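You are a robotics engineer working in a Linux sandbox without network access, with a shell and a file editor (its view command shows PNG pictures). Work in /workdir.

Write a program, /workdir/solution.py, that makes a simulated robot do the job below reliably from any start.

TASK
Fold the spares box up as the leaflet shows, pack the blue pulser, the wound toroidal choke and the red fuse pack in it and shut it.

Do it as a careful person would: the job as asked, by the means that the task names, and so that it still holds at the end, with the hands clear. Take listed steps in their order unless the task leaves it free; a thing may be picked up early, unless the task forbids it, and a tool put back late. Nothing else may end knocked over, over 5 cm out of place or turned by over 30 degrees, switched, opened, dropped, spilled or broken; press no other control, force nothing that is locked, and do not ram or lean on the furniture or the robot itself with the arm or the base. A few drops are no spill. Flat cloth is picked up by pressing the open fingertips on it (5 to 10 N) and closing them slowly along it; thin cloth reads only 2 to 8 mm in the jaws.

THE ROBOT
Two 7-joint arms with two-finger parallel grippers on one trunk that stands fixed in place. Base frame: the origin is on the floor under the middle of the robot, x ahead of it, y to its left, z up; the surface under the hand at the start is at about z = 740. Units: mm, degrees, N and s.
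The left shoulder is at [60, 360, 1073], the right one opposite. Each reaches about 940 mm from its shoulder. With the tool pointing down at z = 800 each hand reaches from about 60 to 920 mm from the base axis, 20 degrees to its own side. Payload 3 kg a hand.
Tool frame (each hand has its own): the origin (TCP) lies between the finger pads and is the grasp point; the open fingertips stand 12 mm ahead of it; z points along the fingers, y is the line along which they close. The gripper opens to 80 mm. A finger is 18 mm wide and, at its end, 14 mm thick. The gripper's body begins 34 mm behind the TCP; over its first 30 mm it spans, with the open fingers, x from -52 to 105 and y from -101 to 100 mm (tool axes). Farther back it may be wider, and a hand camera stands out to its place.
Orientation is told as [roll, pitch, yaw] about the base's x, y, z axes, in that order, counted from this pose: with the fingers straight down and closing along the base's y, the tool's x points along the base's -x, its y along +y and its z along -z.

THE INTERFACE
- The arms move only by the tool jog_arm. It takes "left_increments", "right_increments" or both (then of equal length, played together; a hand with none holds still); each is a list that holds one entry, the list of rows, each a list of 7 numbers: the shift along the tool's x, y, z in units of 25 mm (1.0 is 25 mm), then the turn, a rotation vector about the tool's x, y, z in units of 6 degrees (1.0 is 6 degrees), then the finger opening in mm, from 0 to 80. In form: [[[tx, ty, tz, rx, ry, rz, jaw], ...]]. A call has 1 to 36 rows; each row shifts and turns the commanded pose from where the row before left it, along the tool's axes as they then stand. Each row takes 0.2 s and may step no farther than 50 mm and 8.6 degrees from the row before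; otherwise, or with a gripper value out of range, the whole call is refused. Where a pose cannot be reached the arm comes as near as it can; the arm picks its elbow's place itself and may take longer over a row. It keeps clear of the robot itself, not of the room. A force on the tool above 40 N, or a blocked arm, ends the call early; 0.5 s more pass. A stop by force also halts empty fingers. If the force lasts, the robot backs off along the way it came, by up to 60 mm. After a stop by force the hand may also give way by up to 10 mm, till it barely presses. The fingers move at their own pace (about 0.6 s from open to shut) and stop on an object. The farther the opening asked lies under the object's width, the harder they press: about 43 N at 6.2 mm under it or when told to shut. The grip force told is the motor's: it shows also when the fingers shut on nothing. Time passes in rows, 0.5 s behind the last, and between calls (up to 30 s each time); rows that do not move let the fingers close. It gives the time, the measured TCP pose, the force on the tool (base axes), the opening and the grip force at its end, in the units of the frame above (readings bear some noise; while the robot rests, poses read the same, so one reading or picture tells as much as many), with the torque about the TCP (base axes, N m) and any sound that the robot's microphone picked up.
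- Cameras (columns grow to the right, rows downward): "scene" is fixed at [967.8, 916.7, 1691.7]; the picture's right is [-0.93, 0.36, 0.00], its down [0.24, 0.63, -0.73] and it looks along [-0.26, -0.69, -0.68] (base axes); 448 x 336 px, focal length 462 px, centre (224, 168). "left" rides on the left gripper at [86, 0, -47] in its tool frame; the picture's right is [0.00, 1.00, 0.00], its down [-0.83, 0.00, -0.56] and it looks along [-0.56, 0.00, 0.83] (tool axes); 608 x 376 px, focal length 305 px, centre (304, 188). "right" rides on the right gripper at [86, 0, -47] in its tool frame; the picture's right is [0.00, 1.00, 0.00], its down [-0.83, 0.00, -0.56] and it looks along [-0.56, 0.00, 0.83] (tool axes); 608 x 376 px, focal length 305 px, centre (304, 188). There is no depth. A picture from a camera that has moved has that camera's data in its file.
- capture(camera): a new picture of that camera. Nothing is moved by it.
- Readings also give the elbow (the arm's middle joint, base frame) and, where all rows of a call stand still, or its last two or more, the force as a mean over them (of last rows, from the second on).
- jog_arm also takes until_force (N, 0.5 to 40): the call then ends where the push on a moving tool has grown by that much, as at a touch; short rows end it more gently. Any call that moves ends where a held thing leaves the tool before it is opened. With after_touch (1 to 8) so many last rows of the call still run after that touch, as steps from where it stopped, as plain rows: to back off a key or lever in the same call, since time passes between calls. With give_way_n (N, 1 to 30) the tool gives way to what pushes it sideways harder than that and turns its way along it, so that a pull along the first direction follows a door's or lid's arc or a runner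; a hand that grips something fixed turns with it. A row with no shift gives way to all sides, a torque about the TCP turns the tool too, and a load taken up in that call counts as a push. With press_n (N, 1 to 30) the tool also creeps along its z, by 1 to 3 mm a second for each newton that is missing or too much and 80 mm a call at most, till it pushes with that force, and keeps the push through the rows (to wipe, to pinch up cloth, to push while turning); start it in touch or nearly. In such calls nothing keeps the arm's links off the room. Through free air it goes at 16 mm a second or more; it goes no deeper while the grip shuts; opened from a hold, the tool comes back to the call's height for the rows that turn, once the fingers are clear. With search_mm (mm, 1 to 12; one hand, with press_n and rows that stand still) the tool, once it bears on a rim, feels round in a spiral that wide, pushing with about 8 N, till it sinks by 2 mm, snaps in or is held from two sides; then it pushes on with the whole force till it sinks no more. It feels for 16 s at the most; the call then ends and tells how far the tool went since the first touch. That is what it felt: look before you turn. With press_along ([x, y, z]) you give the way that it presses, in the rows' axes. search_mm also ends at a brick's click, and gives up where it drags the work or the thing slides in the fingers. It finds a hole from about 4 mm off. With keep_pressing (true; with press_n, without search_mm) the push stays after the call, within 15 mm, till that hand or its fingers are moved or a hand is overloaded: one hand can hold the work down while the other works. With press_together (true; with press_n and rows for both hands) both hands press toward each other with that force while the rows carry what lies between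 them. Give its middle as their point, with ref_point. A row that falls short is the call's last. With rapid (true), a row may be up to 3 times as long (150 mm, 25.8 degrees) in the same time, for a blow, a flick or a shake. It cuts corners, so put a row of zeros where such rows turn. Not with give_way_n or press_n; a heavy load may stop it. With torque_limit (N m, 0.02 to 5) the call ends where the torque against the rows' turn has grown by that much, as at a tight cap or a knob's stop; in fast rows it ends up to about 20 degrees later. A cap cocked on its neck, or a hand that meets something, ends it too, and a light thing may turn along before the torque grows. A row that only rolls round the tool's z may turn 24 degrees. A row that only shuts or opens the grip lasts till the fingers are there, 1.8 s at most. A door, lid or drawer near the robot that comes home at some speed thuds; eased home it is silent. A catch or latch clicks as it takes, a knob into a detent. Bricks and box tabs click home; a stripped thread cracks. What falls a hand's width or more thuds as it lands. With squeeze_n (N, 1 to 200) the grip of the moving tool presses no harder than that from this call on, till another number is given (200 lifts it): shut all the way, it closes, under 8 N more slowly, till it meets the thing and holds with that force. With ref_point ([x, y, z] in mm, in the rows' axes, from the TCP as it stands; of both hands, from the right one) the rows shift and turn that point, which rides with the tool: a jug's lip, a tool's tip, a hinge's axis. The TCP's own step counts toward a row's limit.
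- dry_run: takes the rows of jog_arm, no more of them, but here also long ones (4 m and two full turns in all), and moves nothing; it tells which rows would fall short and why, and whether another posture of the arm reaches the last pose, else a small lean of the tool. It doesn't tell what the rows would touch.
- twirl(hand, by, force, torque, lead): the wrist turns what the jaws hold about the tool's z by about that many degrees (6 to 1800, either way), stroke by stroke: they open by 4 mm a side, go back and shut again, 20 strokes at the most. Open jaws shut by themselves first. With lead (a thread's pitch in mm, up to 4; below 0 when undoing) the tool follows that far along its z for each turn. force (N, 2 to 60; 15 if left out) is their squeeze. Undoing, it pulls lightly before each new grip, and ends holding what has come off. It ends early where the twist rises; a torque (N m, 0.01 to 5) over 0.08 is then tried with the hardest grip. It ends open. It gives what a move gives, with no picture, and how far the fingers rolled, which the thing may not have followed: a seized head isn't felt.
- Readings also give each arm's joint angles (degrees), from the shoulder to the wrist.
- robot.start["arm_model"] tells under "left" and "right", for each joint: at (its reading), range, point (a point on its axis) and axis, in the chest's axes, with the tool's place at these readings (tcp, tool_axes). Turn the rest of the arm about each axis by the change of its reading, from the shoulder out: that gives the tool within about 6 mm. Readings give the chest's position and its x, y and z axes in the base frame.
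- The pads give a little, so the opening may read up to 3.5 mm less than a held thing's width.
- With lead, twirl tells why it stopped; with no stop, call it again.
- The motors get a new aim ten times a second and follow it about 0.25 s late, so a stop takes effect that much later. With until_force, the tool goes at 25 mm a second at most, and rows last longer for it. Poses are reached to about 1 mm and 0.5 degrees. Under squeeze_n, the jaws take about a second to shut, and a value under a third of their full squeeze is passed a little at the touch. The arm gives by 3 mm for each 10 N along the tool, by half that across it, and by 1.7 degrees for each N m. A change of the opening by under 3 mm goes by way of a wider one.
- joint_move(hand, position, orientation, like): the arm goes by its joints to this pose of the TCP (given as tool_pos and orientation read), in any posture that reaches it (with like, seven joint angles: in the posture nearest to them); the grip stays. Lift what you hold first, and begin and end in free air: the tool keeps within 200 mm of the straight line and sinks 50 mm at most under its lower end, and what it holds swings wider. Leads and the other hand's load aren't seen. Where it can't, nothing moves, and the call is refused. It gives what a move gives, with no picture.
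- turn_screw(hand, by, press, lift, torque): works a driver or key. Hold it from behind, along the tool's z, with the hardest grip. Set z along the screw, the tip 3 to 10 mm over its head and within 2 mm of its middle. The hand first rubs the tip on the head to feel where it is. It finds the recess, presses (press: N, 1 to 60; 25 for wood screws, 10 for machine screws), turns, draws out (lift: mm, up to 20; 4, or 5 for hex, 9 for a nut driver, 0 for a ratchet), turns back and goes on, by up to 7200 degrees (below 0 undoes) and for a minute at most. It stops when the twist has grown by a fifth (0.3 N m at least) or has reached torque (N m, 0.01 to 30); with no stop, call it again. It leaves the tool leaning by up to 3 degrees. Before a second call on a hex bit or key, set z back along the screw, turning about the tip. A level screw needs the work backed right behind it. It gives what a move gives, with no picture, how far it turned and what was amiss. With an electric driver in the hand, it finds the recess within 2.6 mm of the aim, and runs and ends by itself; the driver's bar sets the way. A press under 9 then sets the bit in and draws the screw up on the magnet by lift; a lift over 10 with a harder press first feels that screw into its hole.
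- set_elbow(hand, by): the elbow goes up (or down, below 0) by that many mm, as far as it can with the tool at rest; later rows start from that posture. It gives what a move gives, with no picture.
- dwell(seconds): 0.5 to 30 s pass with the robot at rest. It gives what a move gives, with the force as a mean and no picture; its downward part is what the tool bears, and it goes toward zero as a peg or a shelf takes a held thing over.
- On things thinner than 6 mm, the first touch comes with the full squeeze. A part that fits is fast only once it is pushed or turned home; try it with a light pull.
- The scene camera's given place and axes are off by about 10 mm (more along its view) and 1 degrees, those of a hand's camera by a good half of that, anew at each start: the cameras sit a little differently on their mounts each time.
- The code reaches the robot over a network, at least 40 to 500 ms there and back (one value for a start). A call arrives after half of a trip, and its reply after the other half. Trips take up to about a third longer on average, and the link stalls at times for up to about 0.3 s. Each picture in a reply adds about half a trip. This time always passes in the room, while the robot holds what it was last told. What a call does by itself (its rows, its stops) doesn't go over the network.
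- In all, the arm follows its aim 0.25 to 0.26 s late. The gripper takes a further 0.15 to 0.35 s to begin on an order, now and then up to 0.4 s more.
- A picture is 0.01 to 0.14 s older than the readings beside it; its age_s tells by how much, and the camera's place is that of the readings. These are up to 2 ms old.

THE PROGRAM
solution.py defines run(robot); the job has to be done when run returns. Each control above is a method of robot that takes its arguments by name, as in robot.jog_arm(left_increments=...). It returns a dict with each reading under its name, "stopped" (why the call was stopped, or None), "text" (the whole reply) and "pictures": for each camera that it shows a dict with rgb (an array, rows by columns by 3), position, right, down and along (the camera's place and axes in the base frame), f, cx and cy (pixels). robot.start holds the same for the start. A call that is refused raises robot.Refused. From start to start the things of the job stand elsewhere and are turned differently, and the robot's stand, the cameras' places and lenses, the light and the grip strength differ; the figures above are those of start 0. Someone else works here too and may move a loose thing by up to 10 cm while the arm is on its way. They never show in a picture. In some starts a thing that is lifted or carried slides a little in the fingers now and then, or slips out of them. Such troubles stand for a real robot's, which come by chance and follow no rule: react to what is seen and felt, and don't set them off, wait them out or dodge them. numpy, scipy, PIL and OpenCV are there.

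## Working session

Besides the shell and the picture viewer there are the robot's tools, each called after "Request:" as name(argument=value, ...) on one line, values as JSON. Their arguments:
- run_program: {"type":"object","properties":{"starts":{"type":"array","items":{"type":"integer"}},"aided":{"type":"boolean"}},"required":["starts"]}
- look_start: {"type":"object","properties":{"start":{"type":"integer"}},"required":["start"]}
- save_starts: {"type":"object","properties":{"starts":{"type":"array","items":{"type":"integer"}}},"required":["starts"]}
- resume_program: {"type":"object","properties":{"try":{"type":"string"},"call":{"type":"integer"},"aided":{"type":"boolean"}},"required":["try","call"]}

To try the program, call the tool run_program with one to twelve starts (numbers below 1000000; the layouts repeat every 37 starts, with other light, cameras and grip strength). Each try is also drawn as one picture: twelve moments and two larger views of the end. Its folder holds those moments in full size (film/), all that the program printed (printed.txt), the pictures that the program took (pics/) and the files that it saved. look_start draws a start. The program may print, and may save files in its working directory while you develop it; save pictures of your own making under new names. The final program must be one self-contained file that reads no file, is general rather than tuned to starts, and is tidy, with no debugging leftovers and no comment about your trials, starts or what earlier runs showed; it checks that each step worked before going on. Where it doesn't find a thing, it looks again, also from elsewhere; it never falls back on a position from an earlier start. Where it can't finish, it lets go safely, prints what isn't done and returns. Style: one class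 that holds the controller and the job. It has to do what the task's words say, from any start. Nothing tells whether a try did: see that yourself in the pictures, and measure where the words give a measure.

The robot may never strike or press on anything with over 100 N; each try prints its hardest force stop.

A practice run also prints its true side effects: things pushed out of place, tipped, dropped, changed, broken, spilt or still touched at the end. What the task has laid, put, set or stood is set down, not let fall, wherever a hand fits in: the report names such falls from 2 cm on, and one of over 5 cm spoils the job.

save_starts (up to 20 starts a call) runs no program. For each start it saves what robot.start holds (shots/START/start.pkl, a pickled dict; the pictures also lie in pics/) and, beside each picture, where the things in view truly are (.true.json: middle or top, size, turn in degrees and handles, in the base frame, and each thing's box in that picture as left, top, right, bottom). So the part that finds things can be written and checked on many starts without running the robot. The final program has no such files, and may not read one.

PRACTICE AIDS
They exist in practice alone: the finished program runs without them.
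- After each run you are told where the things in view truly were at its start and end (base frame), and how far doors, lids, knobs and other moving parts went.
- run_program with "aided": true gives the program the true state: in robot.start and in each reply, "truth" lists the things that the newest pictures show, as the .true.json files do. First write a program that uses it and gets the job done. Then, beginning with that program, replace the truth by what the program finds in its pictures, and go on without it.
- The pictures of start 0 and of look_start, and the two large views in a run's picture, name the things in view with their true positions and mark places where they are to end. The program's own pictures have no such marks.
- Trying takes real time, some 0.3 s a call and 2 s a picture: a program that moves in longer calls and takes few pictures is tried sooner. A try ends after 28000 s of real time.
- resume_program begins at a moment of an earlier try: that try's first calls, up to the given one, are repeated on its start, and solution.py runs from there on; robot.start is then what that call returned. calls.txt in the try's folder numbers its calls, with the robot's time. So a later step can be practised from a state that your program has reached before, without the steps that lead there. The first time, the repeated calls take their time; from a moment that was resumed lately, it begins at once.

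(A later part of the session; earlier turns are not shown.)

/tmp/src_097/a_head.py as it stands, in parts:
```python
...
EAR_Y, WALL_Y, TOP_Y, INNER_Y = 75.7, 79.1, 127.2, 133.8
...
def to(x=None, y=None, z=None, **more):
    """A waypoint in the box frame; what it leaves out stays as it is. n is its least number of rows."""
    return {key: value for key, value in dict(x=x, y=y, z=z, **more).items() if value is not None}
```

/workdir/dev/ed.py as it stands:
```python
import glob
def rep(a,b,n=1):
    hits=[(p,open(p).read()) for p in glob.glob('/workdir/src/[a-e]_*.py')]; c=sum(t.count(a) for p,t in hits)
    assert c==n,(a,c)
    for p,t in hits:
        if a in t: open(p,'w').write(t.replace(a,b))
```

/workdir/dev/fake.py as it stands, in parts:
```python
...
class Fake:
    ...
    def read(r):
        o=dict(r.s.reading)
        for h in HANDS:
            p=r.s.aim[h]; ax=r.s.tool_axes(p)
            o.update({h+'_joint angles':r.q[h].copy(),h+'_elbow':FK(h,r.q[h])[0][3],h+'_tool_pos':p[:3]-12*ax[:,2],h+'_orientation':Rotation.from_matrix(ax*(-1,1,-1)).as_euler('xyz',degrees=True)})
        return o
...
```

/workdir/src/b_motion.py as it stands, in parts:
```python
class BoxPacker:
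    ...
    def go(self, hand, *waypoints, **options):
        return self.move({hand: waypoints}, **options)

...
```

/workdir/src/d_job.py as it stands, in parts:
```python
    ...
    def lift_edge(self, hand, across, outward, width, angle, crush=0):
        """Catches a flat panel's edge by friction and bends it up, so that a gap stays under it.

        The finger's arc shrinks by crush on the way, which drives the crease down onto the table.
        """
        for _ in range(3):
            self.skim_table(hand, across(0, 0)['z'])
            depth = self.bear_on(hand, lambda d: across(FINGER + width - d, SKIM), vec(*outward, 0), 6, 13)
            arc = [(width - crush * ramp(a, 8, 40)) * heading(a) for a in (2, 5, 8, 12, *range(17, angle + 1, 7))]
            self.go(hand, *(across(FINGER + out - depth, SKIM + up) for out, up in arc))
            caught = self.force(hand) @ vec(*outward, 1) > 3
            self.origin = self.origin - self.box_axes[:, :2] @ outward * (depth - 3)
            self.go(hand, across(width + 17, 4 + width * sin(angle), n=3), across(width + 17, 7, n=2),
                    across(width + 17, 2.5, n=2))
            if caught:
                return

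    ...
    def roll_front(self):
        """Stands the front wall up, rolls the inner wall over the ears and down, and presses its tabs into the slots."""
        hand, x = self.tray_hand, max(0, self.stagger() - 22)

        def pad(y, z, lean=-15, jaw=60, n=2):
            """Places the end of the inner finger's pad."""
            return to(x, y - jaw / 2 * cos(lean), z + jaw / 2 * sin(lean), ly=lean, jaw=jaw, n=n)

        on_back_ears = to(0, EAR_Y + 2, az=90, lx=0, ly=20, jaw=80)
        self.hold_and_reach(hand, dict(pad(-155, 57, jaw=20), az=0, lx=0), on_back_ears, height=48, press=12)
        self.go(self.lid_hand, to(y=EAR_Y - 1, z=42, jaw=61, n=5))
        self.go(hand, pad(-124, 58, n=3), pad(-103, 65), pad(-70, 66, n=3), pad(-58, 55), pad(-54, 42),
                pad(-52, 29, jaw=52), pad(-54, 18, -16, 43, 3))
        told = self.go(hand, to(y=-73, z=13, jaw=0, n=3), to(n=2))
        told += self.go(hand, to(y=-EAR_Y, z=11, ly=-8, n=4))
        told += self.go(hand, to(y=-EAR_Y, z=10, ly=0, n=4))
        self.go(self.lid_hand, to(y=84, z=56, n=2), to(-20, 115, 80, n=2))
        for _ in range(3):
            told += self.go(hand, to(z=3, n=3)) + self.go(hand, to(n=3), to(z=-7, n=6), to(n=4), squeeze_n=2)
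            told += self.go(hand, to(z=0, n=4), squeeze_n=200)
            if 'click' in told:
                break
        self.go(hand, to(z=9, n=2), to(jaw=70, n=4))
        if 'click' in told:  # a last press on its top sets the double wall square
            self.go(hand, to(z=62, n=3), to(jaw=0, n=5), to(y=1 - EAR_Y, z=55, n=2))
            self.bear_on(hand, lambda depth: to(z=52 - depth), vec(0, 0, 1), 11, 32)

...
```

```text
truly, at the start (base frame, mm): spares box middle [605.0, 81.0, 741.0], turned -15.0 degrees; blue pulser middle [843.0, 30.0, 750.0], turned -132.0 degrees; spares box inside top [605.0, 82.0, 743.0], turned -15.0 degrees; wound toroidal choke middle [772.0, -35.0, 750.0], turned -105.0 degrees; red fuse pack middle [463.0, -132.0, 750.0], turned -49.0 degrees; spares box lid middle [655.0, 275.0, 741.0], turned to -0.0 degrees (shut 90.0, open 0.0); spares box left lid wing middle [564.0, 302.0, 741.0], turned to 0.0 degrees (shut 90.0, open 0.0); spares box back wall middle [631.0, 181.0, 741.0], turned to -0.0 degrees (shut 90.0, open 0.0); spares box left back ear middle [529.0, 207.0, 741.0], turned to 0.0 degrees (shut 90.0, open 0.0); spares box lid flap middle [679.0, 366.0, 741.0], turned to 0.0 degrees (shut 90.0, open 0.0); spares box right lid wing middle [748.0, 254.0, 741.0], turned to 0.0 degrees (shut 90.0, open 0.0); spares box inner wall middle [565.0, -72.0, 741.0], turned to 0.0 degrees (shut 90.0, open 0.0); spares box right back ear middle [733.0, 153.0, 741.0], turned to 0.0 degrees (shut 90.0, open 0.0); spares box wall top middle [572.0, -46.0, 741.0], turned to -0.0 degrees (shut 90.0, open 0.0); spares box left side middle [502.0, 107.0, 741.0], turned to 0.0 degrees (shut 90.0, open 0.0); spares box left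 front ear middle [476.0, 6.0, 741.0], turned to -0.0 degrees (shut 90.0, open 0.0)
truly, at the end (base frame, mm): spares box wall top middle [567.0, -132.0, 790.0], turned to 79.5 degrees (shut 90.0, open 0.0); spares box lid middle [594.0, -53.0, 790.0], turned to 91.9 degrees (shut 90.0, open 0.0); spares box lid flap middle [570.0, -124.0, 772.0], turned to 87.6 degrees (shut 90.0, open 0.0); spares box inner wall middle [568.0, -128.0, 767.0], turned to 99.5 degrees (shut 90.0, open 0.0); spares box front wall middle [566.0, -135.0, 766.0], turned to 89.5 degrees (shut 90.0, open 0.0); spares box back wall middle [617.0, 16.0, 766.0], turned to 87.4 degrees (shut 90.0, open 0.0); spares box right lid wing middle [663.0, -80.0, 772.0], turned to 97.2 degrees (shut 90.0, open 0.0); spares box right side middle [669.0, -86.0, 766.0], turned to 89.3 degrees (shut 90.0, open 0.0); spares box left lid wing middle [521.0, -32.0, 772.0], turned to 95.6 degrees (shut 90.0, open 0.0); spares box left side middle [514.0, -34.0, 766.0], turned to 89.1 degrees (shut 90.0, open 0.0); leaflet middle [833.0, -201.0, 873.0], turned -138.0 degrees; small toroid middle [832.0, 401.0, 757.0], turned -135.0 degrees
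truly, parts that move: spares box lid turns from 90 (shut) to 0 (open) degrees: -0 at the start, -0.4 to 91.9 on the way, 91.9 at the end; spares box left lid wing turns from 90 (shut) to 0 (open) degrees: 0 at the start, 0 to 167.3 on the way, 95.6 at the end; spares box back wall turns from 90 (shut) to 0 (open) degrees: -0 at the start, -0.7 to 90.5 on the way, 87.4 at the end; spares box left back ear turns from 90 (shut) to 0 (open) degrees: 0 at the start, -34.6 to 90.6 on the way, 89.5 at the end; spares box lid flap turns from 90 (shut) to 0 (open) degrees: 0 at the start, 0 to 117.5 on the way, 87.6 at the end; spares box right lid wing turns from 90 (shut) to 0 (open) degrees: 0 at the start, 0 to 170.8 on the way, 97.2 at the end; spares box inner wall turns from 90 (shut) to 0 (open) degrees: 0 at the start, 0 to 134.2 on the way, 99.5 at the end; spares box right back ear turns from 90 (shut) to 0 (open) degrees: 0 at the start, -36.4 to 92.1 on the way, 89.4 at the end

start 106: the program ran to its end; ended at 605 s after 296 calls; force stops 3, the hardest at 40 N; side effects: none; picture: runs/100_start106/film.png
truly, at the start (base frame, mm): spares box middle [547.0, 3.0, 741.0], turned -16.0 degrees; blue pulser middle [688.0, -129.0, 750.0], turned -130.0 degrees; spares box inside top [547.0, 4.0, 743.0], turned -16.0 degrees; wound toroidal choke middle [794.0, 117.0, 750.0], turned -22.0 degrees; red fuse pack middle [556.0, -258.0, 750.0], turned 1.0 degrees; spares box inner wall middle [503.0, -149.0, 741.0], turned to 0.0 degrees (shut 90.0, open 0.0); spares box wall top middle [510.0, -123.0, 741.0], turned to -0.0 degrees (shut 90.0, open 0.0); spares box back wall middle [576.0, 102.0, 741.0], turned to -0.0 degrees (shut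 90.0, open 0.0); spares box front wall middle [518.0, -97.0, 741.0], turned to -0.0 degrees (shut 90.0, open 0.0); spares box left back ear middle [474.0, 131.0, 741.0], turned to 0.0 degrees (shut 90.0, open 0.0); spares box lid middle [603.0, 196.0, 741.0], turned to -0.0 degrees (shut 90.0, open 0.0); spares box left lid wing middle [512.0, 226.0, 741.0], turned to 0.0 degrees (shut 90.0, open 0.0); spares box right front ear middle [619.0, -128.0, 741.0], turned to -0.0 degrees (shut 90.0, open 0.0); spares box left front ear middle [416.0, -69.0, 741.0], turned to -0.0 degrees (shut 90.0, open 0.0); spares box right back ear middle [677.0, 72.0, 741.0], turned to 0.0 degrees (shut 90.0, open 0.0); spares box left side middle [445.0, 32.0, 741.0], turned to 0.0 degrees (shut 90.0, open 0.0)
truly, at the end (base frame, mm): spares box wall top middle [513.0, -144.0, 790.0], turned to 84.8 degrees (shut 90.0, open 0.0); spares box lid middle [538.0, -67.0, 789.0], turned to 90.8 degrees (shut 90.0, open 0.0); spares box lid flap middle [515.0, -137.0, 768.0], turned to 89.4 degrees (shut 90.0, open 0.0); spares box inner wall middle [514.0, -141.0, 766.0], turned to 94.3 degrees (shut 90.0, open 0.0); spares box front wall middle [512.0, -147.0, 766.0], turned to 89.4 degrees (shut 90.0, open 0.0); spares box back wall middle [560.0, 4.0, 766.0], turned to 89.9 degrees (shut 90.0, open 0.0); spares box right lid wing middle [608.0, -93.0, 770.0], turned to 98.4 degrees (shut 90.0, open 0.0); spares box right side middle [614.0, -97.0, 766.0], turned to 89.4 degrees (shut 90.0, open 0.0); spares box left lid wing middle [466.0, -47.0, 770.0], turned to 98.6 degrees (shut 90.0, open 0.0); spares box left side middle [458.0, -47.0, 766.0], turned to 89.2 degrees (shut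 90.0, open 0.0); leaflet middle [855.0, -192.0, 873.0], turned -135.0 degrees
truly, parts that move: spares box inner wall turns from 90 (shut) to 0 (open) degrees: 0 at the start, 0 to 135.6 on the way, 94.3 at the end; spares box wall top turns from 90 (shut) to 0 (open) degrees: -0 at the start, -0 to 88.6 on the way, 84.8 at the end; spares box back wall turns from 90 (shut) to 0 (open) degrees: -0 at the start, -1 to 90.5 on the way, 89.9 at the end; spares box front wall turns from 90 (shut) to 0 (open) degrees: -0 at the start, -0.1 to 90.6 on the way, 89.4 at the end; spares box left back ear turns from 90 (shut) to 0 (open) degrees: 0 at the start, -36.1 to 95.4 on the way, 89.6 at the end; spares box lid turns from 90 (shut) to 0 (open) degrees: -0 at the start, -0.5 to 90.8 on the way, 90.8 at the end; spares box left lid wing turns from 90 (shut) to 0 (open) degrees: 0 at the start, -0.1 to 172 on the way, 98.6 at the end; spares box right front ear turns from 90 (shut) to 0 (open) degrees: -0 at the start, -38.2 to 92.6 on the way, 89.6 at the end

start 109: the program ran to its end; ended at 363 s after 161 calls; force stops 1, the hardest at 43 N; side effects: none; picture: runs/100_start109/film.png
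truly, at the start (base frame, mm): spares box middle [564.0, -86.0, 741.0], turned 68.0 degrees; blue pulser middle [800.0, -240.0, 750.0], turned -124.0 degrees; spares box inside top [562.0, -85.0, 743.0], turned 68.0 degrees; wound toroidal choke middle [384.0, -225.0, 750.0], turned -16.0 degrees; red fuse pack middle [494.0, -259.0, 750.0], turned 123.0 degrees; leaflet middle [556.0, -417.0, 873.0], turned -176.0 degrees; spares box left side middle [523.0, -184.0, 741.0], turned to -0.0 degrees (shut 90.0, open 0.0); spares box right lid wing middle [411.0, 80.0, 741.0], turned to 0.0 degrees (shut 90.0, open 0.0); spares box lid middle [378.0, -9.0, 741.0], turned to 0.0 degrees (shut 90.0, open 0.0); spares box left back ear middle [429.0, -144.0, 741.0], turned to 0.0 degrees (shut 90.0, open 0.0); spares box back wall middle [468.0, -47.0, 741.0], turned to -0.0 degrees (shut 90.0, open 0.0); spares box right back ear middle [509.0, 51.0, 741.0], turned to 0.0 degrees (shut 90.0, open 0.0); spares box left front ear middle [621.0, -224.0, 741.0], turned to -0.0 degrees (shut 90.0, open 0.0); spares box lid flap middle [291.0, 26.0, 741.0], turned to -0.0 degrees (shut 90.0, open 0.0); spares box left lid wing middle [338.0, -96.0, 741.0], turned to 0.0 degrees (shut 90.0, open 0.0); spares box right side middle [604.0, 12.0, 741.0], turned to 0.0 degrees (shut 90.0, open 0.0)
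truly, at the end (base frame, mm): spares box middle [558.0, -89.0, 741.0], turned 68.0 degrees; blue pulser middle [800.0, -240.0, 750.0], turned -124.0 degrees; spares box inside top [556.0, -88.0, 743.0], turned 68.0 degrees; red fuse pack middle [494.0, -259.0, 750.0], turned 123.0 degrees; spares box inner wall middle [638.0, -121.0, 794.0], turned to 71.2 degrees (shut 90.0, open 0.0); spares box wall top middle [658.0, -129.0, 783.0], turned to 37.4 degrees (shut 90.0, open 0.0); spares box left front ear middle [609.0, -167.0, 767.0], turned to 87.7 degrees (shut 90.0, open 0.0); spares box right back ear middle [506.0, -7.0, 767.0], turned to 84.5 degrees (shut 90.0, open 0.0); spares box front wall middle [645.0, -124.0, 761.0], turned to 52.0 degrees (shut 90.0, open 0.0); spares box right front ear middle [650.0, -67.0, 768.0], turned to 85.4 degrees (shut 90.0, open 0.0); spares box back wall middle [462.0, -50.0, 742.0], turned to 0.0 degrees (shut 90.0, open 0.0); spares box left back ear middle [465.0, -111.0, 767.0], turned to 86.1 degrees (shut 90.0, open 0.0); spares box left side middle [527.0, -165.0, 766.0], turned to 87.7 degrees (shut 90.0, open 0.0); spares box lid middle [371.0, -14.0, 742.0], turned to -0.0 degrees (shut 90.0, open 0.0); spares box right side middle [589.0, -11.0, 766.0], turned to 85.7 degrees (shut 90.0, open 0.0); spares box right lid wing middle [403.0, 76.0, 742.0], turned to 0.1 degrees (shut 90.0, open 0.0)
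truly, parts that move: spares box left side turns from 90 (shut) to 0 (open) degrees: -0 at the start, -0 to 154.7 on the way, 87.7 at the end; spares box right lid wing turns from 90 (shut) to 0 (open) degrees: 0 at the start, 0 to 0.1 on the way, 0.1 at the end; spares box lid turns from 90 (shut) to 0 (open) degrees: 0 at the start, -0.2 to 1 on the way, -0 at the end; spares box left back ear turns from 90 (shut) to 0 (open) degrees: 0 at the start, -57.9 to 112.8 on the way, 86.1 at the end; spares box back wall turns from 90 (shut) to 0 (open) degrees: -0 at the start, -1 to 3 on the way, 0 at the end; spares box right back ear turns from 90 (shut) to 0 (open) degrees: 0 at the start, -40.8 to 111.8 on the way, 84.5 at the end; spares box left front ear turns from 90 (shut) to 0 (open) degrees: -0 at the start, -57.9 to 96 on the way, 87.7 at the end; spares box lid flap turns from 90 (shut) to 0 (open) degrees: -0 at the start, -0 to -0 on the way, -0 at the end
```

```bash
cd /workdir; sed -i "s/if l.startswith('yaw') or not l: continue/if l.startswith(('yaw','refused joint_move')) or not l: continue/" dev/S; dev/S 100
```

```text
== 100_start101
  #105 part // choke True [-0.7 5.7 17. ] least0.86
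  #123 roll_front t330 B[20.5 -76.7 32.6] F[-1 0 2] w60 | box=[1 0]1t0 FW=76 WT=9 IW=114 // stopped in row 17 (right hand):
  #124 roll_front t332 B[18.9 -77.4 32.1] F[0 0 0] w60 A[0.3 73.5 47.7] F[0 1 4] w61 | box=[-1 -7]1t1 LB=79 RB=78 FW=56 WT=4 IW=82 // stopped in row 6 (right hand): t
  #175 roll_front t434 B[23.4 -81.4 42.8] F[2 -3 14] w53 | box=[-1 1]0t0 FW=57 WT=32 IW=90 // stopped in row 16 (right hand):
  Not done: locking the inner wall, and all that follows it.
  end LS88 RS88 RF86 RB85 LF86 LB84 WT36 IW74 FW52 BW1
== 100_start103
  #23 lift_edge t58 A[-127.7 30.6 19.9] F[-11 2 0] w30 | box=[7 1]-0t0 LS=21 // left hand out of reach, : row 7 (row 7: the arm would meet the other arm; short by 4.0 mm and 0.0 degrees)
  left q[16. 26. 10. 138. -13. 18. 23.] e[258. 287. 1323.] right q[29. 52. 5. 86. 1. 46. -133.] e[320. -209. 1203.]
  #24 lift_edge t61 A[-118.2 29.5 23.7] F[0 0 0] w30 B[35.6 -33.8 4.4] F[-1 0 3] w80 | LS=4 // stopped in row 7 (left hand): the arm was blocked (arm near the other arm)
  left q[-34. 46. 55. 131. -69. 40. 59.] e[314. 449. 1255.] right q[28. 52. 6. 86. 1. 47. -133.] e[322. -210. 1199.]
  #25 lift_edge t63 A[-120.9 29.9 27.6] F[0 0 0] w30 B[35.5 -33.7 4. ] F[2 -3 22] w80 | // left hand out of reach, : row 6 (row 6: the arm would meet the other arm; short by 5.0 mm and 0.0 degrees)
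  left q[-34. 46. 56. 132. -68. 40. 58.] e[315. 449. 1260.] right q[28. 53. 6. 86. 1. 47. -133.] e[322. -210. 1199.]
  raising the first side: a hand could not reach its place
  #118 fit // q0.83 err[0.6 0.2 -0.4] FW31/43
  #168 fold_panel t399 A[-110. 224. 20.8] F[0 -1 0] w30 | box=[8 0]-2t0 LW=15 // stopped in row 9 (right hand): t
  #225 fit // q0.55 err[1.3 -1.3 0.1] LS102/89
  #240 fit // q0.84 err[-0.6 0.7 -0.5] FW81/90 slope259/268
  #263 fit // q0.77 err[0. 0.9 -0.2] slope252/268
  #280 fit // q0.84 err[0.3 0.7 -0.1] FW79/90 slope251/268
  #321 fit // q0.76 err[-0.8 0.4 -0.1] FL63/88
  end LS88 RS90 RF90 RB89 LF90 LB90 WT80 IW99 FW89 FL88 LW96 RW98 LID92 BW86
== 100_start106
  #136 fit // q0.83 err[-2.9 0.9 -0.3]
  #240 fit // q0.76 err[0.5 -1.4 -0.7] FL80/66
  #294 fit // q0.79 err[-1.3 -0. -0.2] FL73/89
  end LS88 RS89 RF90 RB90 LF90 LB90 WT85 IW94 FW90 FL90 LW99 RW98 LID91 BW90
== 100_start109
  #140 roll_front t327 B[21.5 -82.2 42.6] F[2 -2 10] w52 | RF=90 FW=59 WT=35 IW=87 // stopped in row 15 (right hand):
  Not done: locking the inner wall, and all that follows it.
  end LS86 RS89 RF88 RB86 LF85 LB84 WT37 IW71 FW52 BW0
== 100_start74
  #187 fit // q0.46 err[1.6 -0.7 -0.7] LS101/89
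  #191 fit // q0.65 err[0.4 0.2 -0. ]
  #253 part // pulser True [6.2 5.3 -0. ] [55. 21. 46.] least0.86
  #272 fit // q0.84 err[0.6 0.3 0. ] FL75/66
  #289 fit // q0.77 err[-1.2 -0.2 -0.4] FL64/89
  end LS90 RS90 RF90 RB90 LF90 LB90 WT83 IW96 FW90 FL89 LW99 RW98 LID91 BW88
== 100_start75
  #92 raise_front t256 B[-0.5 -101. 66.8] F[2 -7 3] w2 | box=[1 4]-0t0 FW=57 IW=41 // right hand out of reach, : row 13 (row 13: the arm would meet the other arm; short by 4.0 mm and 1.0 degrees)
  left q[20. 61. 4. 67. 4. 70. -160.] e[352. 248. 1151.] right q[38. 28. 6. 120. 4. 38. -50.] e[231. -220. 1313.]
  #93 raise_front t259 B[0. -102.3 68.4] F[4 -14 11] w5 A[-44. 118.4 5.9] F[-1 10 26] w50 | box=[1 3]-0t0 FW=47 IW=60 // right hand out of reach, : row 6 (row 6: the arm would meet the other arm; short by 6.0 mm 
  left q[20. 62. 4. 67. 4. 70. -160.] e[354. 246. 1154.] right q[37. 28. 6. 120. 4. 38. -50.] e[229. -217. 1314.]
  #94 raise_front t260 B[-0.3 -107.6 56.7] F[0 -1 0] w2 A[-44.3 119.5 6.2] F[0 0 4] w50 | box=[1 18]-0t0 FW=26 IW=69 // stopped in row 5 (left hand): th
  raising the front wall: a hand was stopped
  #146 fit // q0.73 err[3.9 0.5 -0.3]
  #170 fit // q0.59 err[11.6 -1. 0.5] RF93/83 LB97/84 RB96/86 FW0/10 slope99/115
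  Not done: locking the inner wall, and all that follows it.
  end LS87 RS86 RF83 RB86 LF85 LB85 WT12 IW93 FW10
== 100_start81
  #133 station t329 B[49.3 161.8 130.5] F[0 0 -1] w60 A[-13.6 311.5 131.9] F[0 -1 0] w0 | // left hand out of reach, : row 24 (row 24: the arm would meet the other arm; short by 15.0 mm and 0.0 degrees)
  left q[27. 24. 4. 116. -3. 40. 21.] e[238. 261. 1327.] right q[12. 39. 15. 94. 3. 40. -148.] e[312. -285. 1265.]
  #134 station t331 B[44.7 169.3 130.2] F[1 0 0] w60 A[-15.5 311. 129.5] F[0 0 0] w0 | // left hand out of reach, : row 6 (row 6: the arm would meet the other arm; short by 5.0 mm and 0.0 degrees)
  left q[27. 25. 5. 114. -3. 41. 21.] e[244. 259. 1324.] right q[11. 39. 15. 94. 3. 39. -148.] e[313. -289. 1268.]
  #135 hold_and_reach t332 A[-15.2 312. 100.1] F[0 0 0] w0 B[43.8 169.6 121.7] F[1 -1 0] w60 | // left hand out of reach, : row 1 (row 1: the arm would meet the other arm; short by 21.0 mm and 0.0 degrees)
  left q[27. 26. 5. 114. -3. 40. 21.] e[246. 256. 1322.] right q[8. 43. 19. 94. -2. 37. -145.] e[330. -298. 1249.]
  #136 hold_and_reach t334 A[-14.6 311.8 70.6] F[0 -1 0] w0 B[42.5 171.8 88.7] F[0 0 0] w60 | // left hand out of reach, : row 6 (row 6: the arm would meet the other arm; short by 21.0 mm and 0.0 degrees)
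  left q[27. 30. 4. 113. -3. 37. 21.] e[263. 249. 1306.] right q[8. 47. 19. 93. -3. 35. -146.] e[337. -298. 1229.]
  #138 hold_and_reach t340 A[-15.4 310.7 43. ] F[0 0 0] w0 B[40.3 170.5 61.1] F[-1 1 1] w60 | // left hand out of reach, : row 1 (row 1: the arm would meet the other arm; short by 21.0 mm and 0.0 degrees)
  left q[-28. 70. 70. 107. -75. 66. 59.] e[364. 436. 1156.] right q[7. 50. 20. 92. -6. 33. -144.] e[346. -297. 1216.]
  #321 fit // q0.74 err[1.1 -0.3 0.2] FL78/88
  end LS90 RS90 RF90 RB89 LF90 LB90 WT84 IW95 FW89 FL88 LW99 RW99 LID92 BW88
== 100_start89
  #125 station t308 B[48.4 166.1 131.1] F[0 1 0] w60 A[-15.9 310.8 129.7] F[0 0 0] w0 | box=[0 0]-1t0 // left hand out of reach, : row 24 (row 24: the arm would meet the other arm; short by 9.0 mm and 0.0 degrees
  left q[27. 42. 5. 86. -4. 53. 13.] e[296. 231. 1253.] right q[10. 48. 10. 77. 6. 47. -148.] e[344. -297. 1223.]
  #126 station t310 B[46.3 164.1 130.7] F[1 0 0] w60 A[-13.9 310.9 130.6] F[0 0 -1] w0 | // left hand out of reach, : row 6 (row 6: the arm would meet the other arm; short by 11.0 mm and 0.0 degrees)
  left q[27. 41. 5. 87. -4. 52. 14.] e[295. 229. 1256.] right q[6. 49. 15. 77. 1. 47. -146.] e[345. -311. 1224.]
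  #127 station t312 B[44. 169. 126.4] F[0 -1 0] w60 A[-14. 310.9 130.2] F[0 0 0] w0 | // left hand out of reach, : row 6 (row 6: the arm would meet the other arm; short by 6.0 mm and 0.0 degrees)
  left q[27. 43. 5. 84. -4. 53. 14.] e[302. 230. 1249.] right q[6. 49. 15. 77. 0. 47. -146.] e[348. -311. 1220.]
  folding the flap: a hand could not reach its place
  #257 part // pack True [-10.3 5.7 -0.4] least0.6
  end LS89 RS90 RF90 RB90 LF90 LB90 WT82 IW97 FW89 FL88 LW99 RW99 LID92 BW88
== 100_start91
  packing the red fuse pack: the grasp missed
  #295 fit // q0.70 err[-0.6 -0.6 -0.2] FL72/87
  end LS88 RS90 RF90 RB89 LF90 LB90 WT85 IW94 FW89 FL87 LW99 RW98 LID92 BW88
== 100_start93
  #55 part // pack True [-10.9 -3.6 2.1] least0.86
  #66 part // pack True [-10. -3. 1.5] least0.86
  #104 part // pack True [-10.7 -3.9 0.5] least0.86
  #108 raise_front t296 B[0.3 -105.2 64.8] F[0 -5 1] w2 | box=[0 6]1t0 FW=50 IW=46 // right hand out of reach, : row 13 (row 13: the arm would meet the other arm; short by 9.0 mm and 1.0 degrees)
  left q[32. 67. 4. 56. 3. 75. -160.] e[330. 182. 1121.] right q[15. 17. 24. 142. -4. 26. -36.] e[212. -286. 1352.]
  #109 raise_front t298 B[-0.2 -107.3 65.9] F[4 -13 10] w4 A[-44.3 118.1 5.7] F[-2 9 24] w50 | box=[0 5]1t0 FW=40 IW=64 // right hand out of reach, : row 6 (row 6: the arm would meet the other arm; short by 9.0 m
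  left q[32. 67. 4. 56. 3. 75. -160.] e[329. 184. 1120.] right q[15. 17. 24. 142. -3. 27. -36.] e[212. -288. 1354.]
  #110 raise_front t300 B[-1.2 -104.9 58.2] F[-1 -1 0] w2 A[-44. 117.8 6.1] F[-1 -1 4] w50 | box=[1 24]-0t0 FW=16 IW=78 // right hand out of reach, : row 6 (row 6: the arm would meet the other arm; short by 8.0 m
  left q[32. 67. 5. 56. 3. 75. -160.] e[329. 181. 1120.] right q[17. 18. 22. 143. -7. 23. -32.] e[216. -282. 1350.]
  raising the front wall: a hand was stopped
  #115 part // pack True [-8.9 -2.9 1.3] least0.86
  #120 raise_front t321 B[0.5 -106. 63.5] F[-2 -4 2] w2 | box=[0 2]0t4 FW=52 IW=41 BW=4 // right hand out of reach, : row 13 (row 13: the arm would meet the other arm; short by 9.0 mm and 1.0 degrees)
  left q[32. 79. 7. 33. 0. 86. -159.] e[331. 180. 1051.] right q[27. 18. 11. 140. 4. 27. -43.] e[207. -267. 1350.]
  #121 raise_front t323 B[-0.1 -108.7 62.5] F[1 -9 5] w4 A[-43.5 117.2 5.6] F[0 -2 29] w50 | box=[-1 3]0t0 FW=31 IW=78 BW=0 // right hand out of reach, : row 5 (row 5: the arm would meet the other arm; short by 4
  left q[32. 79. 7. 34. 0. 85. -159.] e[333. 180. 1052.] right q[26. 18. 12. 140. 4. 27. -43.] e[204. -266. 1350.]
  #122 raise_front t325 B[-0.1 -104.6 59.9] F[0 -1 0] w2 A[-44.6 118.9 6.2] F[-2 0 6] w50 | box=[1 22]0t0 RB=84 FW=20 IW=76 // stopped in row 5 (left hand): th
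  raising the front wall: a hand was stopped
  #127 fit // q0.83 err[-1.3 -0.8 -0.8] RF73/82
  #127 part // pack True [-7.9 -2.4 -0.2] least0.86
  #129 hold_and_reach t339 B[0.5 -135.4 69.7] F[0 0 0] w60 A[-48.5 100.7 95. ] F[0 0 0] w50 | // left hand out of reach, : row 2 (row 2: the arm is stretched; short by 29.0 mm and 0.0 degrees)
  left q[31. 74. 8. 29. -1. 95. -159.] e[335. 181. 1080.] right q[29. 15. 10. 144. -7. 21. -31.] e[193. -270. 1360.]
  raising the front wall: a hand could not reach its place
  Not done: raising the front wall, and all that follows it.
  end LS78 RS80 RF83 RB84 LF84 LB84 WT1 IW72 FW20 BW0
== 100_start94
  #9 slide_blank t34 A[-33.3 263.6 3.3] F[-1 0 1] w60 B[35.3 22.8 3.2] F[1 0 1] w60 | box=[1 19]0t0 // stopped in row 15 (left hand): t
  #62 part // choke True [-1.9 -1.3 -24. ] least0.86
  end LS89 RS89 RF90 RB89 LF90 LB90 WT84 IW95 FW90 FL87 LW99 RW99 LID92 BW88
== 100_start96
  #9 slide_blank t34 A[-34.3 242.9 3.1] F[-1 -1 2] w60 B[34.8 4.5 3.4] F[1 0 -1] w60 | box=[0 4]-1t0 // stopped in row 12 (right hand):
  #10 slide_blank t35 A[-33.8 246.5 3.2] F[0 1 1] w60 B[35.4 7.6 3.5] F[0 1 -1] w60 | box=[-1 10]-1t0 // stopped in row 6 (right hand): t
  #11 slide_blank t37 A[-34.1 253.9 3.1] F[0 -1 1] w60 B[35. 14.4 3.3] F[-1 0 1] w60 | box=[-1 18]-1t0 // stopped in row 7 (right hand): t
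  sliding the box into reach: a hand was stopped
  #18 slide_blank t50 A[-34. 249.6 3.2] F[1 1 0] w60 B[34.6 9.6 3.1] F[0 0 1] w60 | box=[-1 10]-1t0 // stopped in row 13 (right hand):
  #195 part // pulser True [7. -1.1 1.3] least0.86
  end LS89 RS90 RF90 RB89 LF90 LB90 WT84 IW96 FW90 FL88 LW99 RW99 LID92 BW87
```

```bash
cd /workdir && dev/G 100_start109 88 118 150 | grep -v station; dev/G 100_start101 119 128 150;  dev/E 100_start109 right 98 106; echo; dev/G 089_start35 82 92 150; dev/E 089_start35 right 85 88
```

```text
#89 fit q0.84 err[-0.5 -0.8 -0.1] 
#91 hold_and_reach t231 B[22.8 -164.8 67.5] F[1 1 0] w20 A[-1.4 78.8 71.3] F[0 0 0] w80 | 
#92 hold_and_reach t233 B[22.2 -163.9 55.5] F[0 0 0] w20 A[1.7 76.7 52.1] F[0 2 12] w79 | LS=81 LB=86
#93 roll_front t235 A[0.7 74.9 47.1] F[-1 1 8] w60 | LS=87 RS=91 LB=89 RB=90
#94 roll_front t239 B[22.3 -74.8 14.2] F[-1 1 2] w44 | box=[-2 -4]0t0 LS=89 LF=90 RF=90 LB=84 RB=84 FW=89 WT=9 IW=135
#95 roll_front t241 B[23.2 -74.2 11.7] F[0 -2 0] w17 | box=[-1 -2]0t0 LB=86 RB=87 FW=91 WT=36 IW=131
#96 roll_front t242 B[23.3 -76.7 10.3] F[0 -2 1] w11 | WT=54 IW=124
#97 roll_front t245 B[22.3 -76.7 10.7] F[0 -3 0] w9 | box=[-1 -1]0t0 LB=89 RB=90 WT=59 IW=120
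#98 roll_front t246 A[-20.5 113.9 79.7] F[0 0 0] w61 | box=[-1 0]0t0 LB=84 RB=86
#99 roll_front t247 B[21.7 -76.2 9.9] F[2 2 12] w9 | 
#100 roll_front t250 B[21.1 -77.6 6.7] F[5 6 27] w10 | box=[-1 -1]0t1 WT=70 IW=110
#101 roll_front t252 B[20.9 -77.7 6.7] F[1 2 14] w9 | box=[-2 -2]0t0
#102 roll_front t253 B[21.6 -77.5 6.8] F[-1 0 9] w9 | box=[-1 -1]0t0
#103 roll_front t256 B[21.5 -77.6 6.6] F[6 6 27] w9 | 
#104 roll_front t257 B[21.4 -77.7 6.7] F[1 0 16] w9 | box=[-2 -2]0t0
#105 roll_front t258 B[21.3 -77.6 6.7] F[0 -1 4] w9 | 
#106 roll_front t262 B[20.8 -77.5 6.6] F[7 7 28] w10 | 
#107 roll_front t263 B[20.8 -77.4 6.6] F[-2 0 12] w9 | box=[-1 -1]0t0
#108 roll_front t266 B[23.3 -76. 8.9] F[1 0 -1] w70 | box=[1 -10]1t0 LS=87 RS=88 LF=86 RF=88 FW=58 WT=41 IW=76
#109 rise t267 A[-20.8 114.3 130.1] F[0 0 0] w61 B[21.3 -76.3 128.7] F[0 -1 -1] w70 | box=[3 -6]0t0 FW=52 IW=71
#111 fit q0.82 err[0.1 -0.4 0.2] 
#111 part pack True [-0.1 -1.4 -0.5] least0.86
#113 hold_and_reach t274 B[23.3 -164.8 68.4] F[0 1 1] w20 A[1. 77.4 70.4] F[-1 1 0] w80 | 
#114 hold_and_reach t276 B[22.6 -163.5 54.1] F[0 0 0] w20 A[1.3 78.1 49.5] F[0 0 6] w79 | 
#115 bear_on t278 A[1.8 76.8 48.9] F[0 3 10] w79 | LS=89 LB=86
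#116 roll_front t280 A[0.2 73.9 46.2] F[-3 0 9] w61 | box=[1 0]-0t0 LS=92 RS=92 LF=89 LB=92 RB=93
#117 roll_front t284 B[20.7 -74.2 11.5] F[0 0 0] w43 | 
#118 roll_front t286 B[22.6 -74.4 11.6] F[0 -2 0] w27 | box=[1 9]-0t2 LB=110 RB=112 FW=39 WT=33 IW=93 BW=2
#119 hold_and_reach t318 B[22.7 -163.6 70.5] F[0 0 0] w20 A[-0.7 77. 68.3] F[0 -1 0] w80 |
#120 joint_move left [78. 21. -37. 151. -5. -5. 44.]
#121 hold_and_reach t323 B[22.5 -164.7 54.7] F[-1 0 0] w20 A[1.6 75.9 52.5] F[0 3 20] w78 | LS=84
#122 roll_front t325 A[-0.2 73.3 46.3] F[-4 2 16] w60 | LS=92 RS=91 LF=88 RF=88 LB=89 RB=91
#123 roll_front t330 B[20.5 -76.7 32.6] F[-1 0 2] w60 | box=[1 0]1t0 FW=76 WT=9 IW=114 // stopped in row 17 (right hand): 
#124 roll_front t332 B[18.9 -77.4 32.1] F[0 0 0] w60 A[0.3 73.5 47.7] F[0 1 4] w61 | box=[-1 -7]1t1 LB=79 RB=78 FW=56 WT=4 IW=82 // stopped in row 6 (
#125 roll_front t334 B[23.5 -75.6 13.6] F[0 -1 1] w43 A[-0.3 74.1 45.7] F[-3 0 16] w60 | box=[-1 -7]1t0 LB=77 FW=61 WT=6 IW=97
#126 roll_front t336 B[24.6 -77.4 13.9] F[2 -8 0] w27 | box=[0 3]1t2 LB=93 RB=93 FW=47 WT=3 IW=111 BW=2
#127 roll_front t337 B[24.7 -76.7 10.8] F[2 -1 0] w27 | box=[0 3]1t1 FW=55 WT=5
#128 roll_front t339 B[24. -76.1 11.] F[1 0 0] w27 | LB=95 FW=62 IW=109
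98 roll_fron [ 15  40   6 111  -8  30 -41] [ 630 -137  750  247    0    0] e [ 314 -282 1263] out 15 L 535
100 roll_fron [ 15  40   6 111  -8  28 -41] [ 633 -137  747  247   -1    0] e [ 316 -281 1260] out 16 L 536

#82 hold_and_reach t235 B[22.6 -189.5 49.4] F[1 -1 0] w60 A[1.6 76. 52.6] F[-1 1 13] w79 | LS=80
#83 roll_front t237 A[0.6 73.9 46.9] F[0 2 9] w60 | LS=88 RS=88 LB=88 RB=90
#84 roll_front t241 B[23.1 -69.7 13.7] F[0 1 2] w36 | box=[-1 -6]-0t0 LF=90 RF=90 LB=82 RB=84 FW=89 WT=10 IW=132
#85 roll_front t243 B[23.5 -74.5 10.5] F[1 -3 0] w17 | box=[-1 -3]-0t0 LS=90 RS=90 LB=85 RB=87 FW=91 WT=38 IW=130
#86 roll_front t245 B[22.5 -77.2 9.7] F[0 -1 -1] w11 | box=[0 -2]-0t0 LB=87 RB=89 WT=58 IW=121
#87 roll_front t246 B[23.2 -77.6 10.7] F[0 -4 0] w9 | box=[0 -2]-0t1 WT=60
#88 roll_front t248 A[-20.1 115. 80.] F[0 1 0] w61 | box=[-1 0]-0t0 LB=83 RB=86 IW=119
#89 roll_front t249 B[22.8 -77.3 8.4] F[1 3 11] w9 | box=[0 -2]-0t0
#90 roll_front t253 B[22.1 -78.4 5.6] F[5 6 24] w10 | box=[0 -2]-0t1 WT=81 IW=99 // heard: click, click
#91 roll_front t254 B[21.9 -78.4 5.6] F[1 -1 11] w9 | 
#92 roll_front t257 B[22.5 -76.3 9.3] F[0 0 0] w70 | box=[0 -1]-0t0 WT=79
85 roll_fron [  6  44  14 102   0  47 -50] [ 627 -137  751  247   14   -6] e [ 335 -310 1243] out 37 L 573
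86 roll_fron [ 10  42  11 107  -4  37 -45] [ 630 -137  750  247    6   -3] e [ 324 -299 1255] out 29 L 553
87 roll_fron [ 15  40   6 111  -9  29 -40] [ 630 -138  751  247    0    0] e [ 314 -284 1264] out 17 L 534
```

```bash
cd /workdir && for d in runs/097* runs/100*; do echo -n "$(basename $d | cut -c10-) "; grep -B2 -m1 click $d/log.txt | sed 's/  */ /g; s/\[ /[/g; s/#[0-9]* roll_front t[0-9]* //; s/box=\[[^]]*\]//; s/\/\/ heard://; s/ [LR][BSF]=[0-9]*//g; s/A\[[^]]*\] F\[[^]]*\] w[0-9]* |//' | tr '\n' ' ' | cut -c1-170; echo; done | grep -v '^$'
```

```text
31  0t0 B[5. -75.5 8.5] F[3 -4 17] w9 | 0t0 B[4.2 -74.8 5. ] F[4 -4 31] w11 | WT=86 IW=94  click, click 
34 B[0.4 -73.8 6.7] F[0 -1 16] w9 | 1t1 WT=72 B[0.4 -73.8 6.7] F[1 3 9] w9 | -0t1 B[0.1 -72.8 5.4] F[-2 -6 29] w11 | -0t0 WT=81 IW=99  click, click 
4  -0t0 B[23.9 -74.8 8.5] F[1 -3 16] w8 |  B[23.4 -73.4 4.8] F[7 -4 31] w12 | WT=87 IW=94  click, click 
50  0t0 IW=119 B[20.9 -75.5 8.8] F[1 -3 12] w9 |  B[20.5 -74.4 5.5] F[6 -4 28] w12 | WT=81 IW=98  click, click 
51  -0t0 IW=119 B[6.3 -77.5 9.9] F[1 -3 12] w9 | -0t0 B[6.3 -76.9 5.5] F[2 -6 25] w10 | WT=82 IW=98  click, click 
53 B[2.5 -73.8 6.7] F[2 -4 21] w9 | 0t1 B[2.6 -74.6 6.7] F[-1 3 9] w9 | 0t1 B[2.5 -73.2 4.9] F[-1 -6 31] w12 | 0t0 WT=87 IW=94  click, click 
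58 B[13.3 -73.6 6.8] F[1 -1 14] w9 | -0t1 B[13.1 -73.7 6.8] F[-1 1 10] w9 |  B[13.3 -72.9 5.3] F[2 -3 26] w11 | -0t0 WT=82 IW=98  click, click 
60 B[10.7 -74.3 6.6] F[-1 -1 12] w9 | WT=75 IW=106 B[10.9 -74.5 6.6] F[-1 1 5] w9 |  B[11.1 -73.8 5.1] F[3 -8 28] w11 | WT=85 IW=95  click, click 
62 
63  0t0 B[19.9 -75.8 9.9] F[3 -5 16] w9 |  B[18.8 -73.3 5.4] F[5 -5 29] w12 | 0t0 WT=83 IW=97  click, click 
65  -0t0 WT=61 B[17.7 -75.7 8.3] F[2 -3 12] w9 | -0t0 B[17.1 -74.6 5.3] F[1 -6 28] w11 | -0t0 WT=84 IW=96  click, click 
70  er=-5 B[8.9 -76.7 11.3] F[2 -6 17] w9 | -1t0 B[8.4 -75.5 4.8] F[4 -4 28] w12 | 0t0 WT=86 IW=94  click, click 
101 
103 B[0.5 -75.2 6.7] F[-1 -2 13] w9 | 0t1 WT=72 B[0.6 -75.2 6.7] F[-1 1 7] w9 | 0t0 B[0.8 -74.4 5.7] F[-4 -3 22] w10 | WT=80 IW=99  click, click 
106  -0t0 B[0.7 -76.3 7.9] F[-3 -2 10] w9 |  B[0.9 -75. 5.7] F[-2 -7 25] w12 | WT=80 IW=99  click, click 
109 
74 B[1.1 -73.8 6.9] F[-2 2 11] w9 | B[0.5 -74.3 6.8] F[0 2 4] w9 |  B[0.7 -73.2 5.6] F[-2 -6 24] w11 | WT=80 IW=99  click, click 
75 
81  0t0 IW=119 B[22.1 -75.2 8.9] F[2 -5 15] w9 |  B[21.5 -73.5 5.4] F[4 -6 30] w12 | WT=84 IW=96  click, click 
89 B[23.4 -73.3 6.7] F[0 -1 11] w9 | -1t1 WT=71 B[23.2 -73.9 6.6] F[-2 3 5] w9 | 0t1 B[23.2 -72.3 5.3] F[2 -6 24] w12 | 0t0 WT=83 IW=97 el=3  click, click 
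91 B[-0.4 -74.5 6.8] F[0 -4 17] w9 | 0t0 WT=71 IW=110 B[-0.5 -74.4 6.8] F[4 0 8] w9 | 0t0 B[-0.6 -72.9 5.2] F[-5 -4 30] w11 | WT=83 IW=97  click, click 
93 
94  -0t0 B[22.4 -75. 8.3] F[1 -4 16] w9 | -0t0 B[21.9 -73.6 5.2] F[2 -5 28] w12 | -0t0 WT=85 IW=96  click, click 
96  -0t0 B[8.4 -76.2 9.9] F[3 -7 17] w9 |  B[7.5 -74.8 4.7] F[2 -4 29] w12 | -0t0 WT=88 IW=93  click, click 
```

```bash
cd /workdir && python3 - <<'E'
exec(open('/workdir/dev/ed.py').read())
rep("pad(-54, 18, -16, 43, 3)","pad(-51, 18, -16, 46, 3)")
rep("""        for _ in range(3):
            told += self.go(hand, to(z=3, n=3)) + self.go(hand, to(n=3), to(z=-7, n=6), to(n=4), squeeze_n=2)
            told += self.go(hand, to(z=0, n=4), squeeze_n=200)
""","""        for depth in (7, 9, 11):  # the palm presses; in a slack grip that bears on the outside, the tabs can find their slots
            told += self.go(hand, to(z=3, n=3))
            told += self.go(hand, to(y=2 - EAR_Y, n=3), to(y=6 - EAR_Y, z=-depth, n=6), to(n=4), squeeze_n=2)
            told += self.go(hand, to(z=2, n=3), to(y=-EAR_Y, n=2), squeeze_n=200)
""")
E
dev/mk 's.roll_front(); s.rise(); s.survey(dict(zip(FRONT, (89, 85, 95))))' Logged 100_start109 89
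```

```text
(no output)
```

Request:
resume_program(try="100_start109", call=89, aided=true)

```text
start 109: the program ran to its end; ended at 262 s after 20 calls; force stops 0; side effects: none; picture: runs/101_start109/film.png
truly, at the start (base frame, mm): spares box middle [564.0, -86.0, 741.0], turned 68.0 degrees; blue pulser middle [800.0, -240.0, 750.0], turned -124.0 degrees; spares box inside top [562.0, -85.0, 743.0], turned 68.0 degrees; wound toroidal choke middle [384.0, -225.0, 750.0], turned -16.0 degrees; red fuse pack middle [494.0, -259.0, 750.0], turned 123.0 degrees; leaflet middle [556.0, -417.0, 873.0], turned -176.0 degrees; spares box left side middle [523.0, -184.0, 741.0], turned to -0.0 degrees (shut 90.0, open 0.0); spares box right lid wing middle [411.0, 80.0, 741.0], turned to 0.0 degrees (shut 90.0, open 0.0); spares box lid middle [378.0, -9.0, 741.0], turned to 0.0 degrees (shut 90.0, open 0.0); spares box left back ear middle [429.0, -144.0, 741.0], turned to 0.0 degrees (shut 90.0, open 0.0); spares box back wall middle [468.0, -47.0, 741.0], turned to -0.0 degrees (shut 90.0, open 0.0); spares box right back ear middle [509.0, 51.0, 741.0], turned to 0.0 degrees (shut 90.0, open 0.0); spares box left front ear middle [621.0, -224.0, 741.0], turned to -0.0 degrees (shut 90.0, open 0.0); spares box lid flap middle [291.0, 26.0, 741.0], turned to -0.0 degrees (shut 90.0, open 0.0); spares box left lid wing middle [338.0, -96.0, 741.0], turned to 0.0 degrees (shut 90.0, open 0.0); spares box right side middle [604.0, 12.0, 741.0], turned to 0.0 degrees (shut 90.0, open 0.0)
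truly, at the end (base frame, mm): spares box middle [569.0, -86.0, 741.0], turned 67.0 degrees; blue pulser middle [800.0, -240.0, 750.0], turned -124.0 degrees; spares box inside top [568.0, -85.0, 743.0], turned 67.0 degrees; red fuse pack middle [494.0, -259.0, 750.0], turned 123.0 degrees; spares box wall top middle [639.0, -116.0, 790.0], turned to 84.3 degrees (shut 90.0, open 0.0); spares box inner wall middle [636.0, -114.0, 767.0], turned to 94.8 degrees (shut 90.0, open 0.0); spares box front wall middle [642.0, -117.0, 766.0], turned to 89.4 degrees (shut 90.0, open 0.0); spares box left front ear middle [618.0, -164.0, 766.0], turned to 89.6 degrees (shut 90.0, open 0.0); spares box right back ear middle [519.0, -4.0, 766.0], turned to 84.3 degrees (shut 90.0, open 0.0); spares box right front ear middle [660.0, -67.0, 766.0], turned to 89.6 degrees (shut 90.0, open 0.0); spares box left back ear middle [476.0, -105.0, 766.0], turned to 85.9 degrees (shut 90.0, open 0.0); spares box back wall middle [474.0, -45.0, 742.0], turned to 0.0 degrees (shut 90.0, open 0.0); spares box left side middle [537.0, -161.0, 766.0], turned to 88.9 degrees (shut 90.0, open 0.0); spares box lid middle [384.0, -6.0, 742.0], turned to -0.0 degrees (shut 90.0, open 0.0); spares box right side middle [602.0, -10.0, 766.0], turned to 88.9 degrees (shut 90.0, open 0.0); spares box right lid wing middle [419.0, 83.0, 742.0], turned to 0.1 degrees (shut 90.0, open 0.0)
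truly, parts that move: spares box left side turns from 90 (shut) to 0 (open) degrees: -0 at the start, -0 to 154.7 on the way, 88.9 at the end; spares box right lid wing turns from 90 (shut) to 0 (open) degrees: 0 at the start, 0 to 0.1 on the way, 0.1 at the end; spares box lid turns from 90 (shut) to 0 (open) degrees: 0 at the start, -0.4 to 1 on the way, -0 at the end; spares box left back ear turns from 90 (shut) to 0 (open) degrees: 0 at the start, -57.9 to 95.2 on the way, 85.9 at the end; spares box back wall turns from 90 (shut) to 0 (open) degrees: -0 at the start, -1.3 to 0.2 on the way, 0 at the end; spares box right back ear turns from 90 (shut) to 0 (open) degrees: 0 at the start, -40.8 to 89.3 on the way, 84.3 at the end; spares box left front ear turns from 90 (shut) to 0 (open) degrees: -0 at the start, -57.9 to 96 on the way, 89.6 at the end; spares box lid flap turns from 90 (shut) to 0 (open) degrees: -0 at the start, -0 to -0 on the way, -0 at the end
```

```bash
cd /workdir && dev/G 101 92 130 150; dev/G 100_start101 113 118 100;  dev/mk 's.roll_front(); s.rise(); s.survey(dict(zip(FRONT, (89, 85, 95))))' Logged 100_start101 116
```

```text
#92 hold_and_reach t230 B[21.9 -164.3 54.5] F[0 0 0] w20 A[1.9 76.9 52.1] F[-1 1 12] w79 | LS=81 LB=86
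#93 roll_front t232 A[1.4 74.9 47.3] F[1 1 8] w60 | LS=86 RS=90 LB=89 RB=91
#94 roll_front t236 B[22.5 -73.3 13.5] F[1 2 3] w47 | box=[-1 -1]0t0 LS=88 LF=90 RF=90 FW=90 WT=9 IW=135
#95 roll_front t238 B[23. -73.9 11.5] F[0 -2 0] w16 | box=[-1 -2]-1t0 RS=92 LB=86 WT=41 IW=128
#96 roll_front t240 B[22.8 -76.2 10.6] F[0 -1 0] w11 | box=[-2 -2]-1t0 WT=57 IW=122
#97 roll_front t242 B[23. -76.1 10.7] F[0 -2 0] w9 | box=[-1 0]-1t0 LB=89 RB=95 WT=60 IW=120
#98 roll_front t243 A[-20.8 113.9 80.6] F[-1 0 0] w61 | box=[-1 1]0t0 LB=84 RB=86
#99 roll_front t244 B[22. -75.8 10.1] F[3 3 12] w9 | box=[-2 0]0t0
#100 roll_front t247 B[21.2 -74.7 5.7] F[5 -3 24] w11 | RS=89 WT=80 IW=99 // heard: click, click
#101 roll_front t249 B[21.2 -75.3 5.7] F[0 2 8] w9 | box=[-1 1]0t0
#102 roll_front t252 B[23.1 -74.9 8.3] F[0 0 1] w70 | box=[0 0]0t0
#103 roll_front t256 B[23. -74.6 54.4] F[0 0 0] w0 | 
#104 bear_on t258 B[22.4 -76.6 52.1] F[6 3 22] w0 | box=[-1 1]0t2
#105 bear_on t259 B[21.8 -76.9 51.5] F[5 3 27] w0 | box=[-1 0]0t2 WT=83 IW=96
#106 bear_on t261 B[21.5 -76.3 51.3] F[5 2 28] w0 | box=[-1 0]0t1 WT=85
#107 rise t262 A[-20. 113.8 133.9] F[0 0 1] w61 B[22.9 -74.7 129.3] F[0 -1 -1] w0 | box=[-1 1]0t0
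#109 fit q0.79 err[0.5 -0.9 -0.3] 
#109 part pack True [0.1 -1.6 -0.7] least0.86
#113 rise t304 A[-46.2 113.8 127.9] F[0 0 0] w50 B[0.4 -116. 130.] F[-1 0 0] w70 |
#115 fit q0.83 err[2.2 0.7 0.3] 
#116 joint_move left [41. -0. -14. 157. -62. 8. 83.]
#117 station t315 A[-1.1 77.5 128.2] F[0 0 0] w80 B[23.6 -164.9 130.3] F[0 0 -1] w20 |
#118 joint_move left [74. 7. -39. 151. -39. 8. 68.]
```

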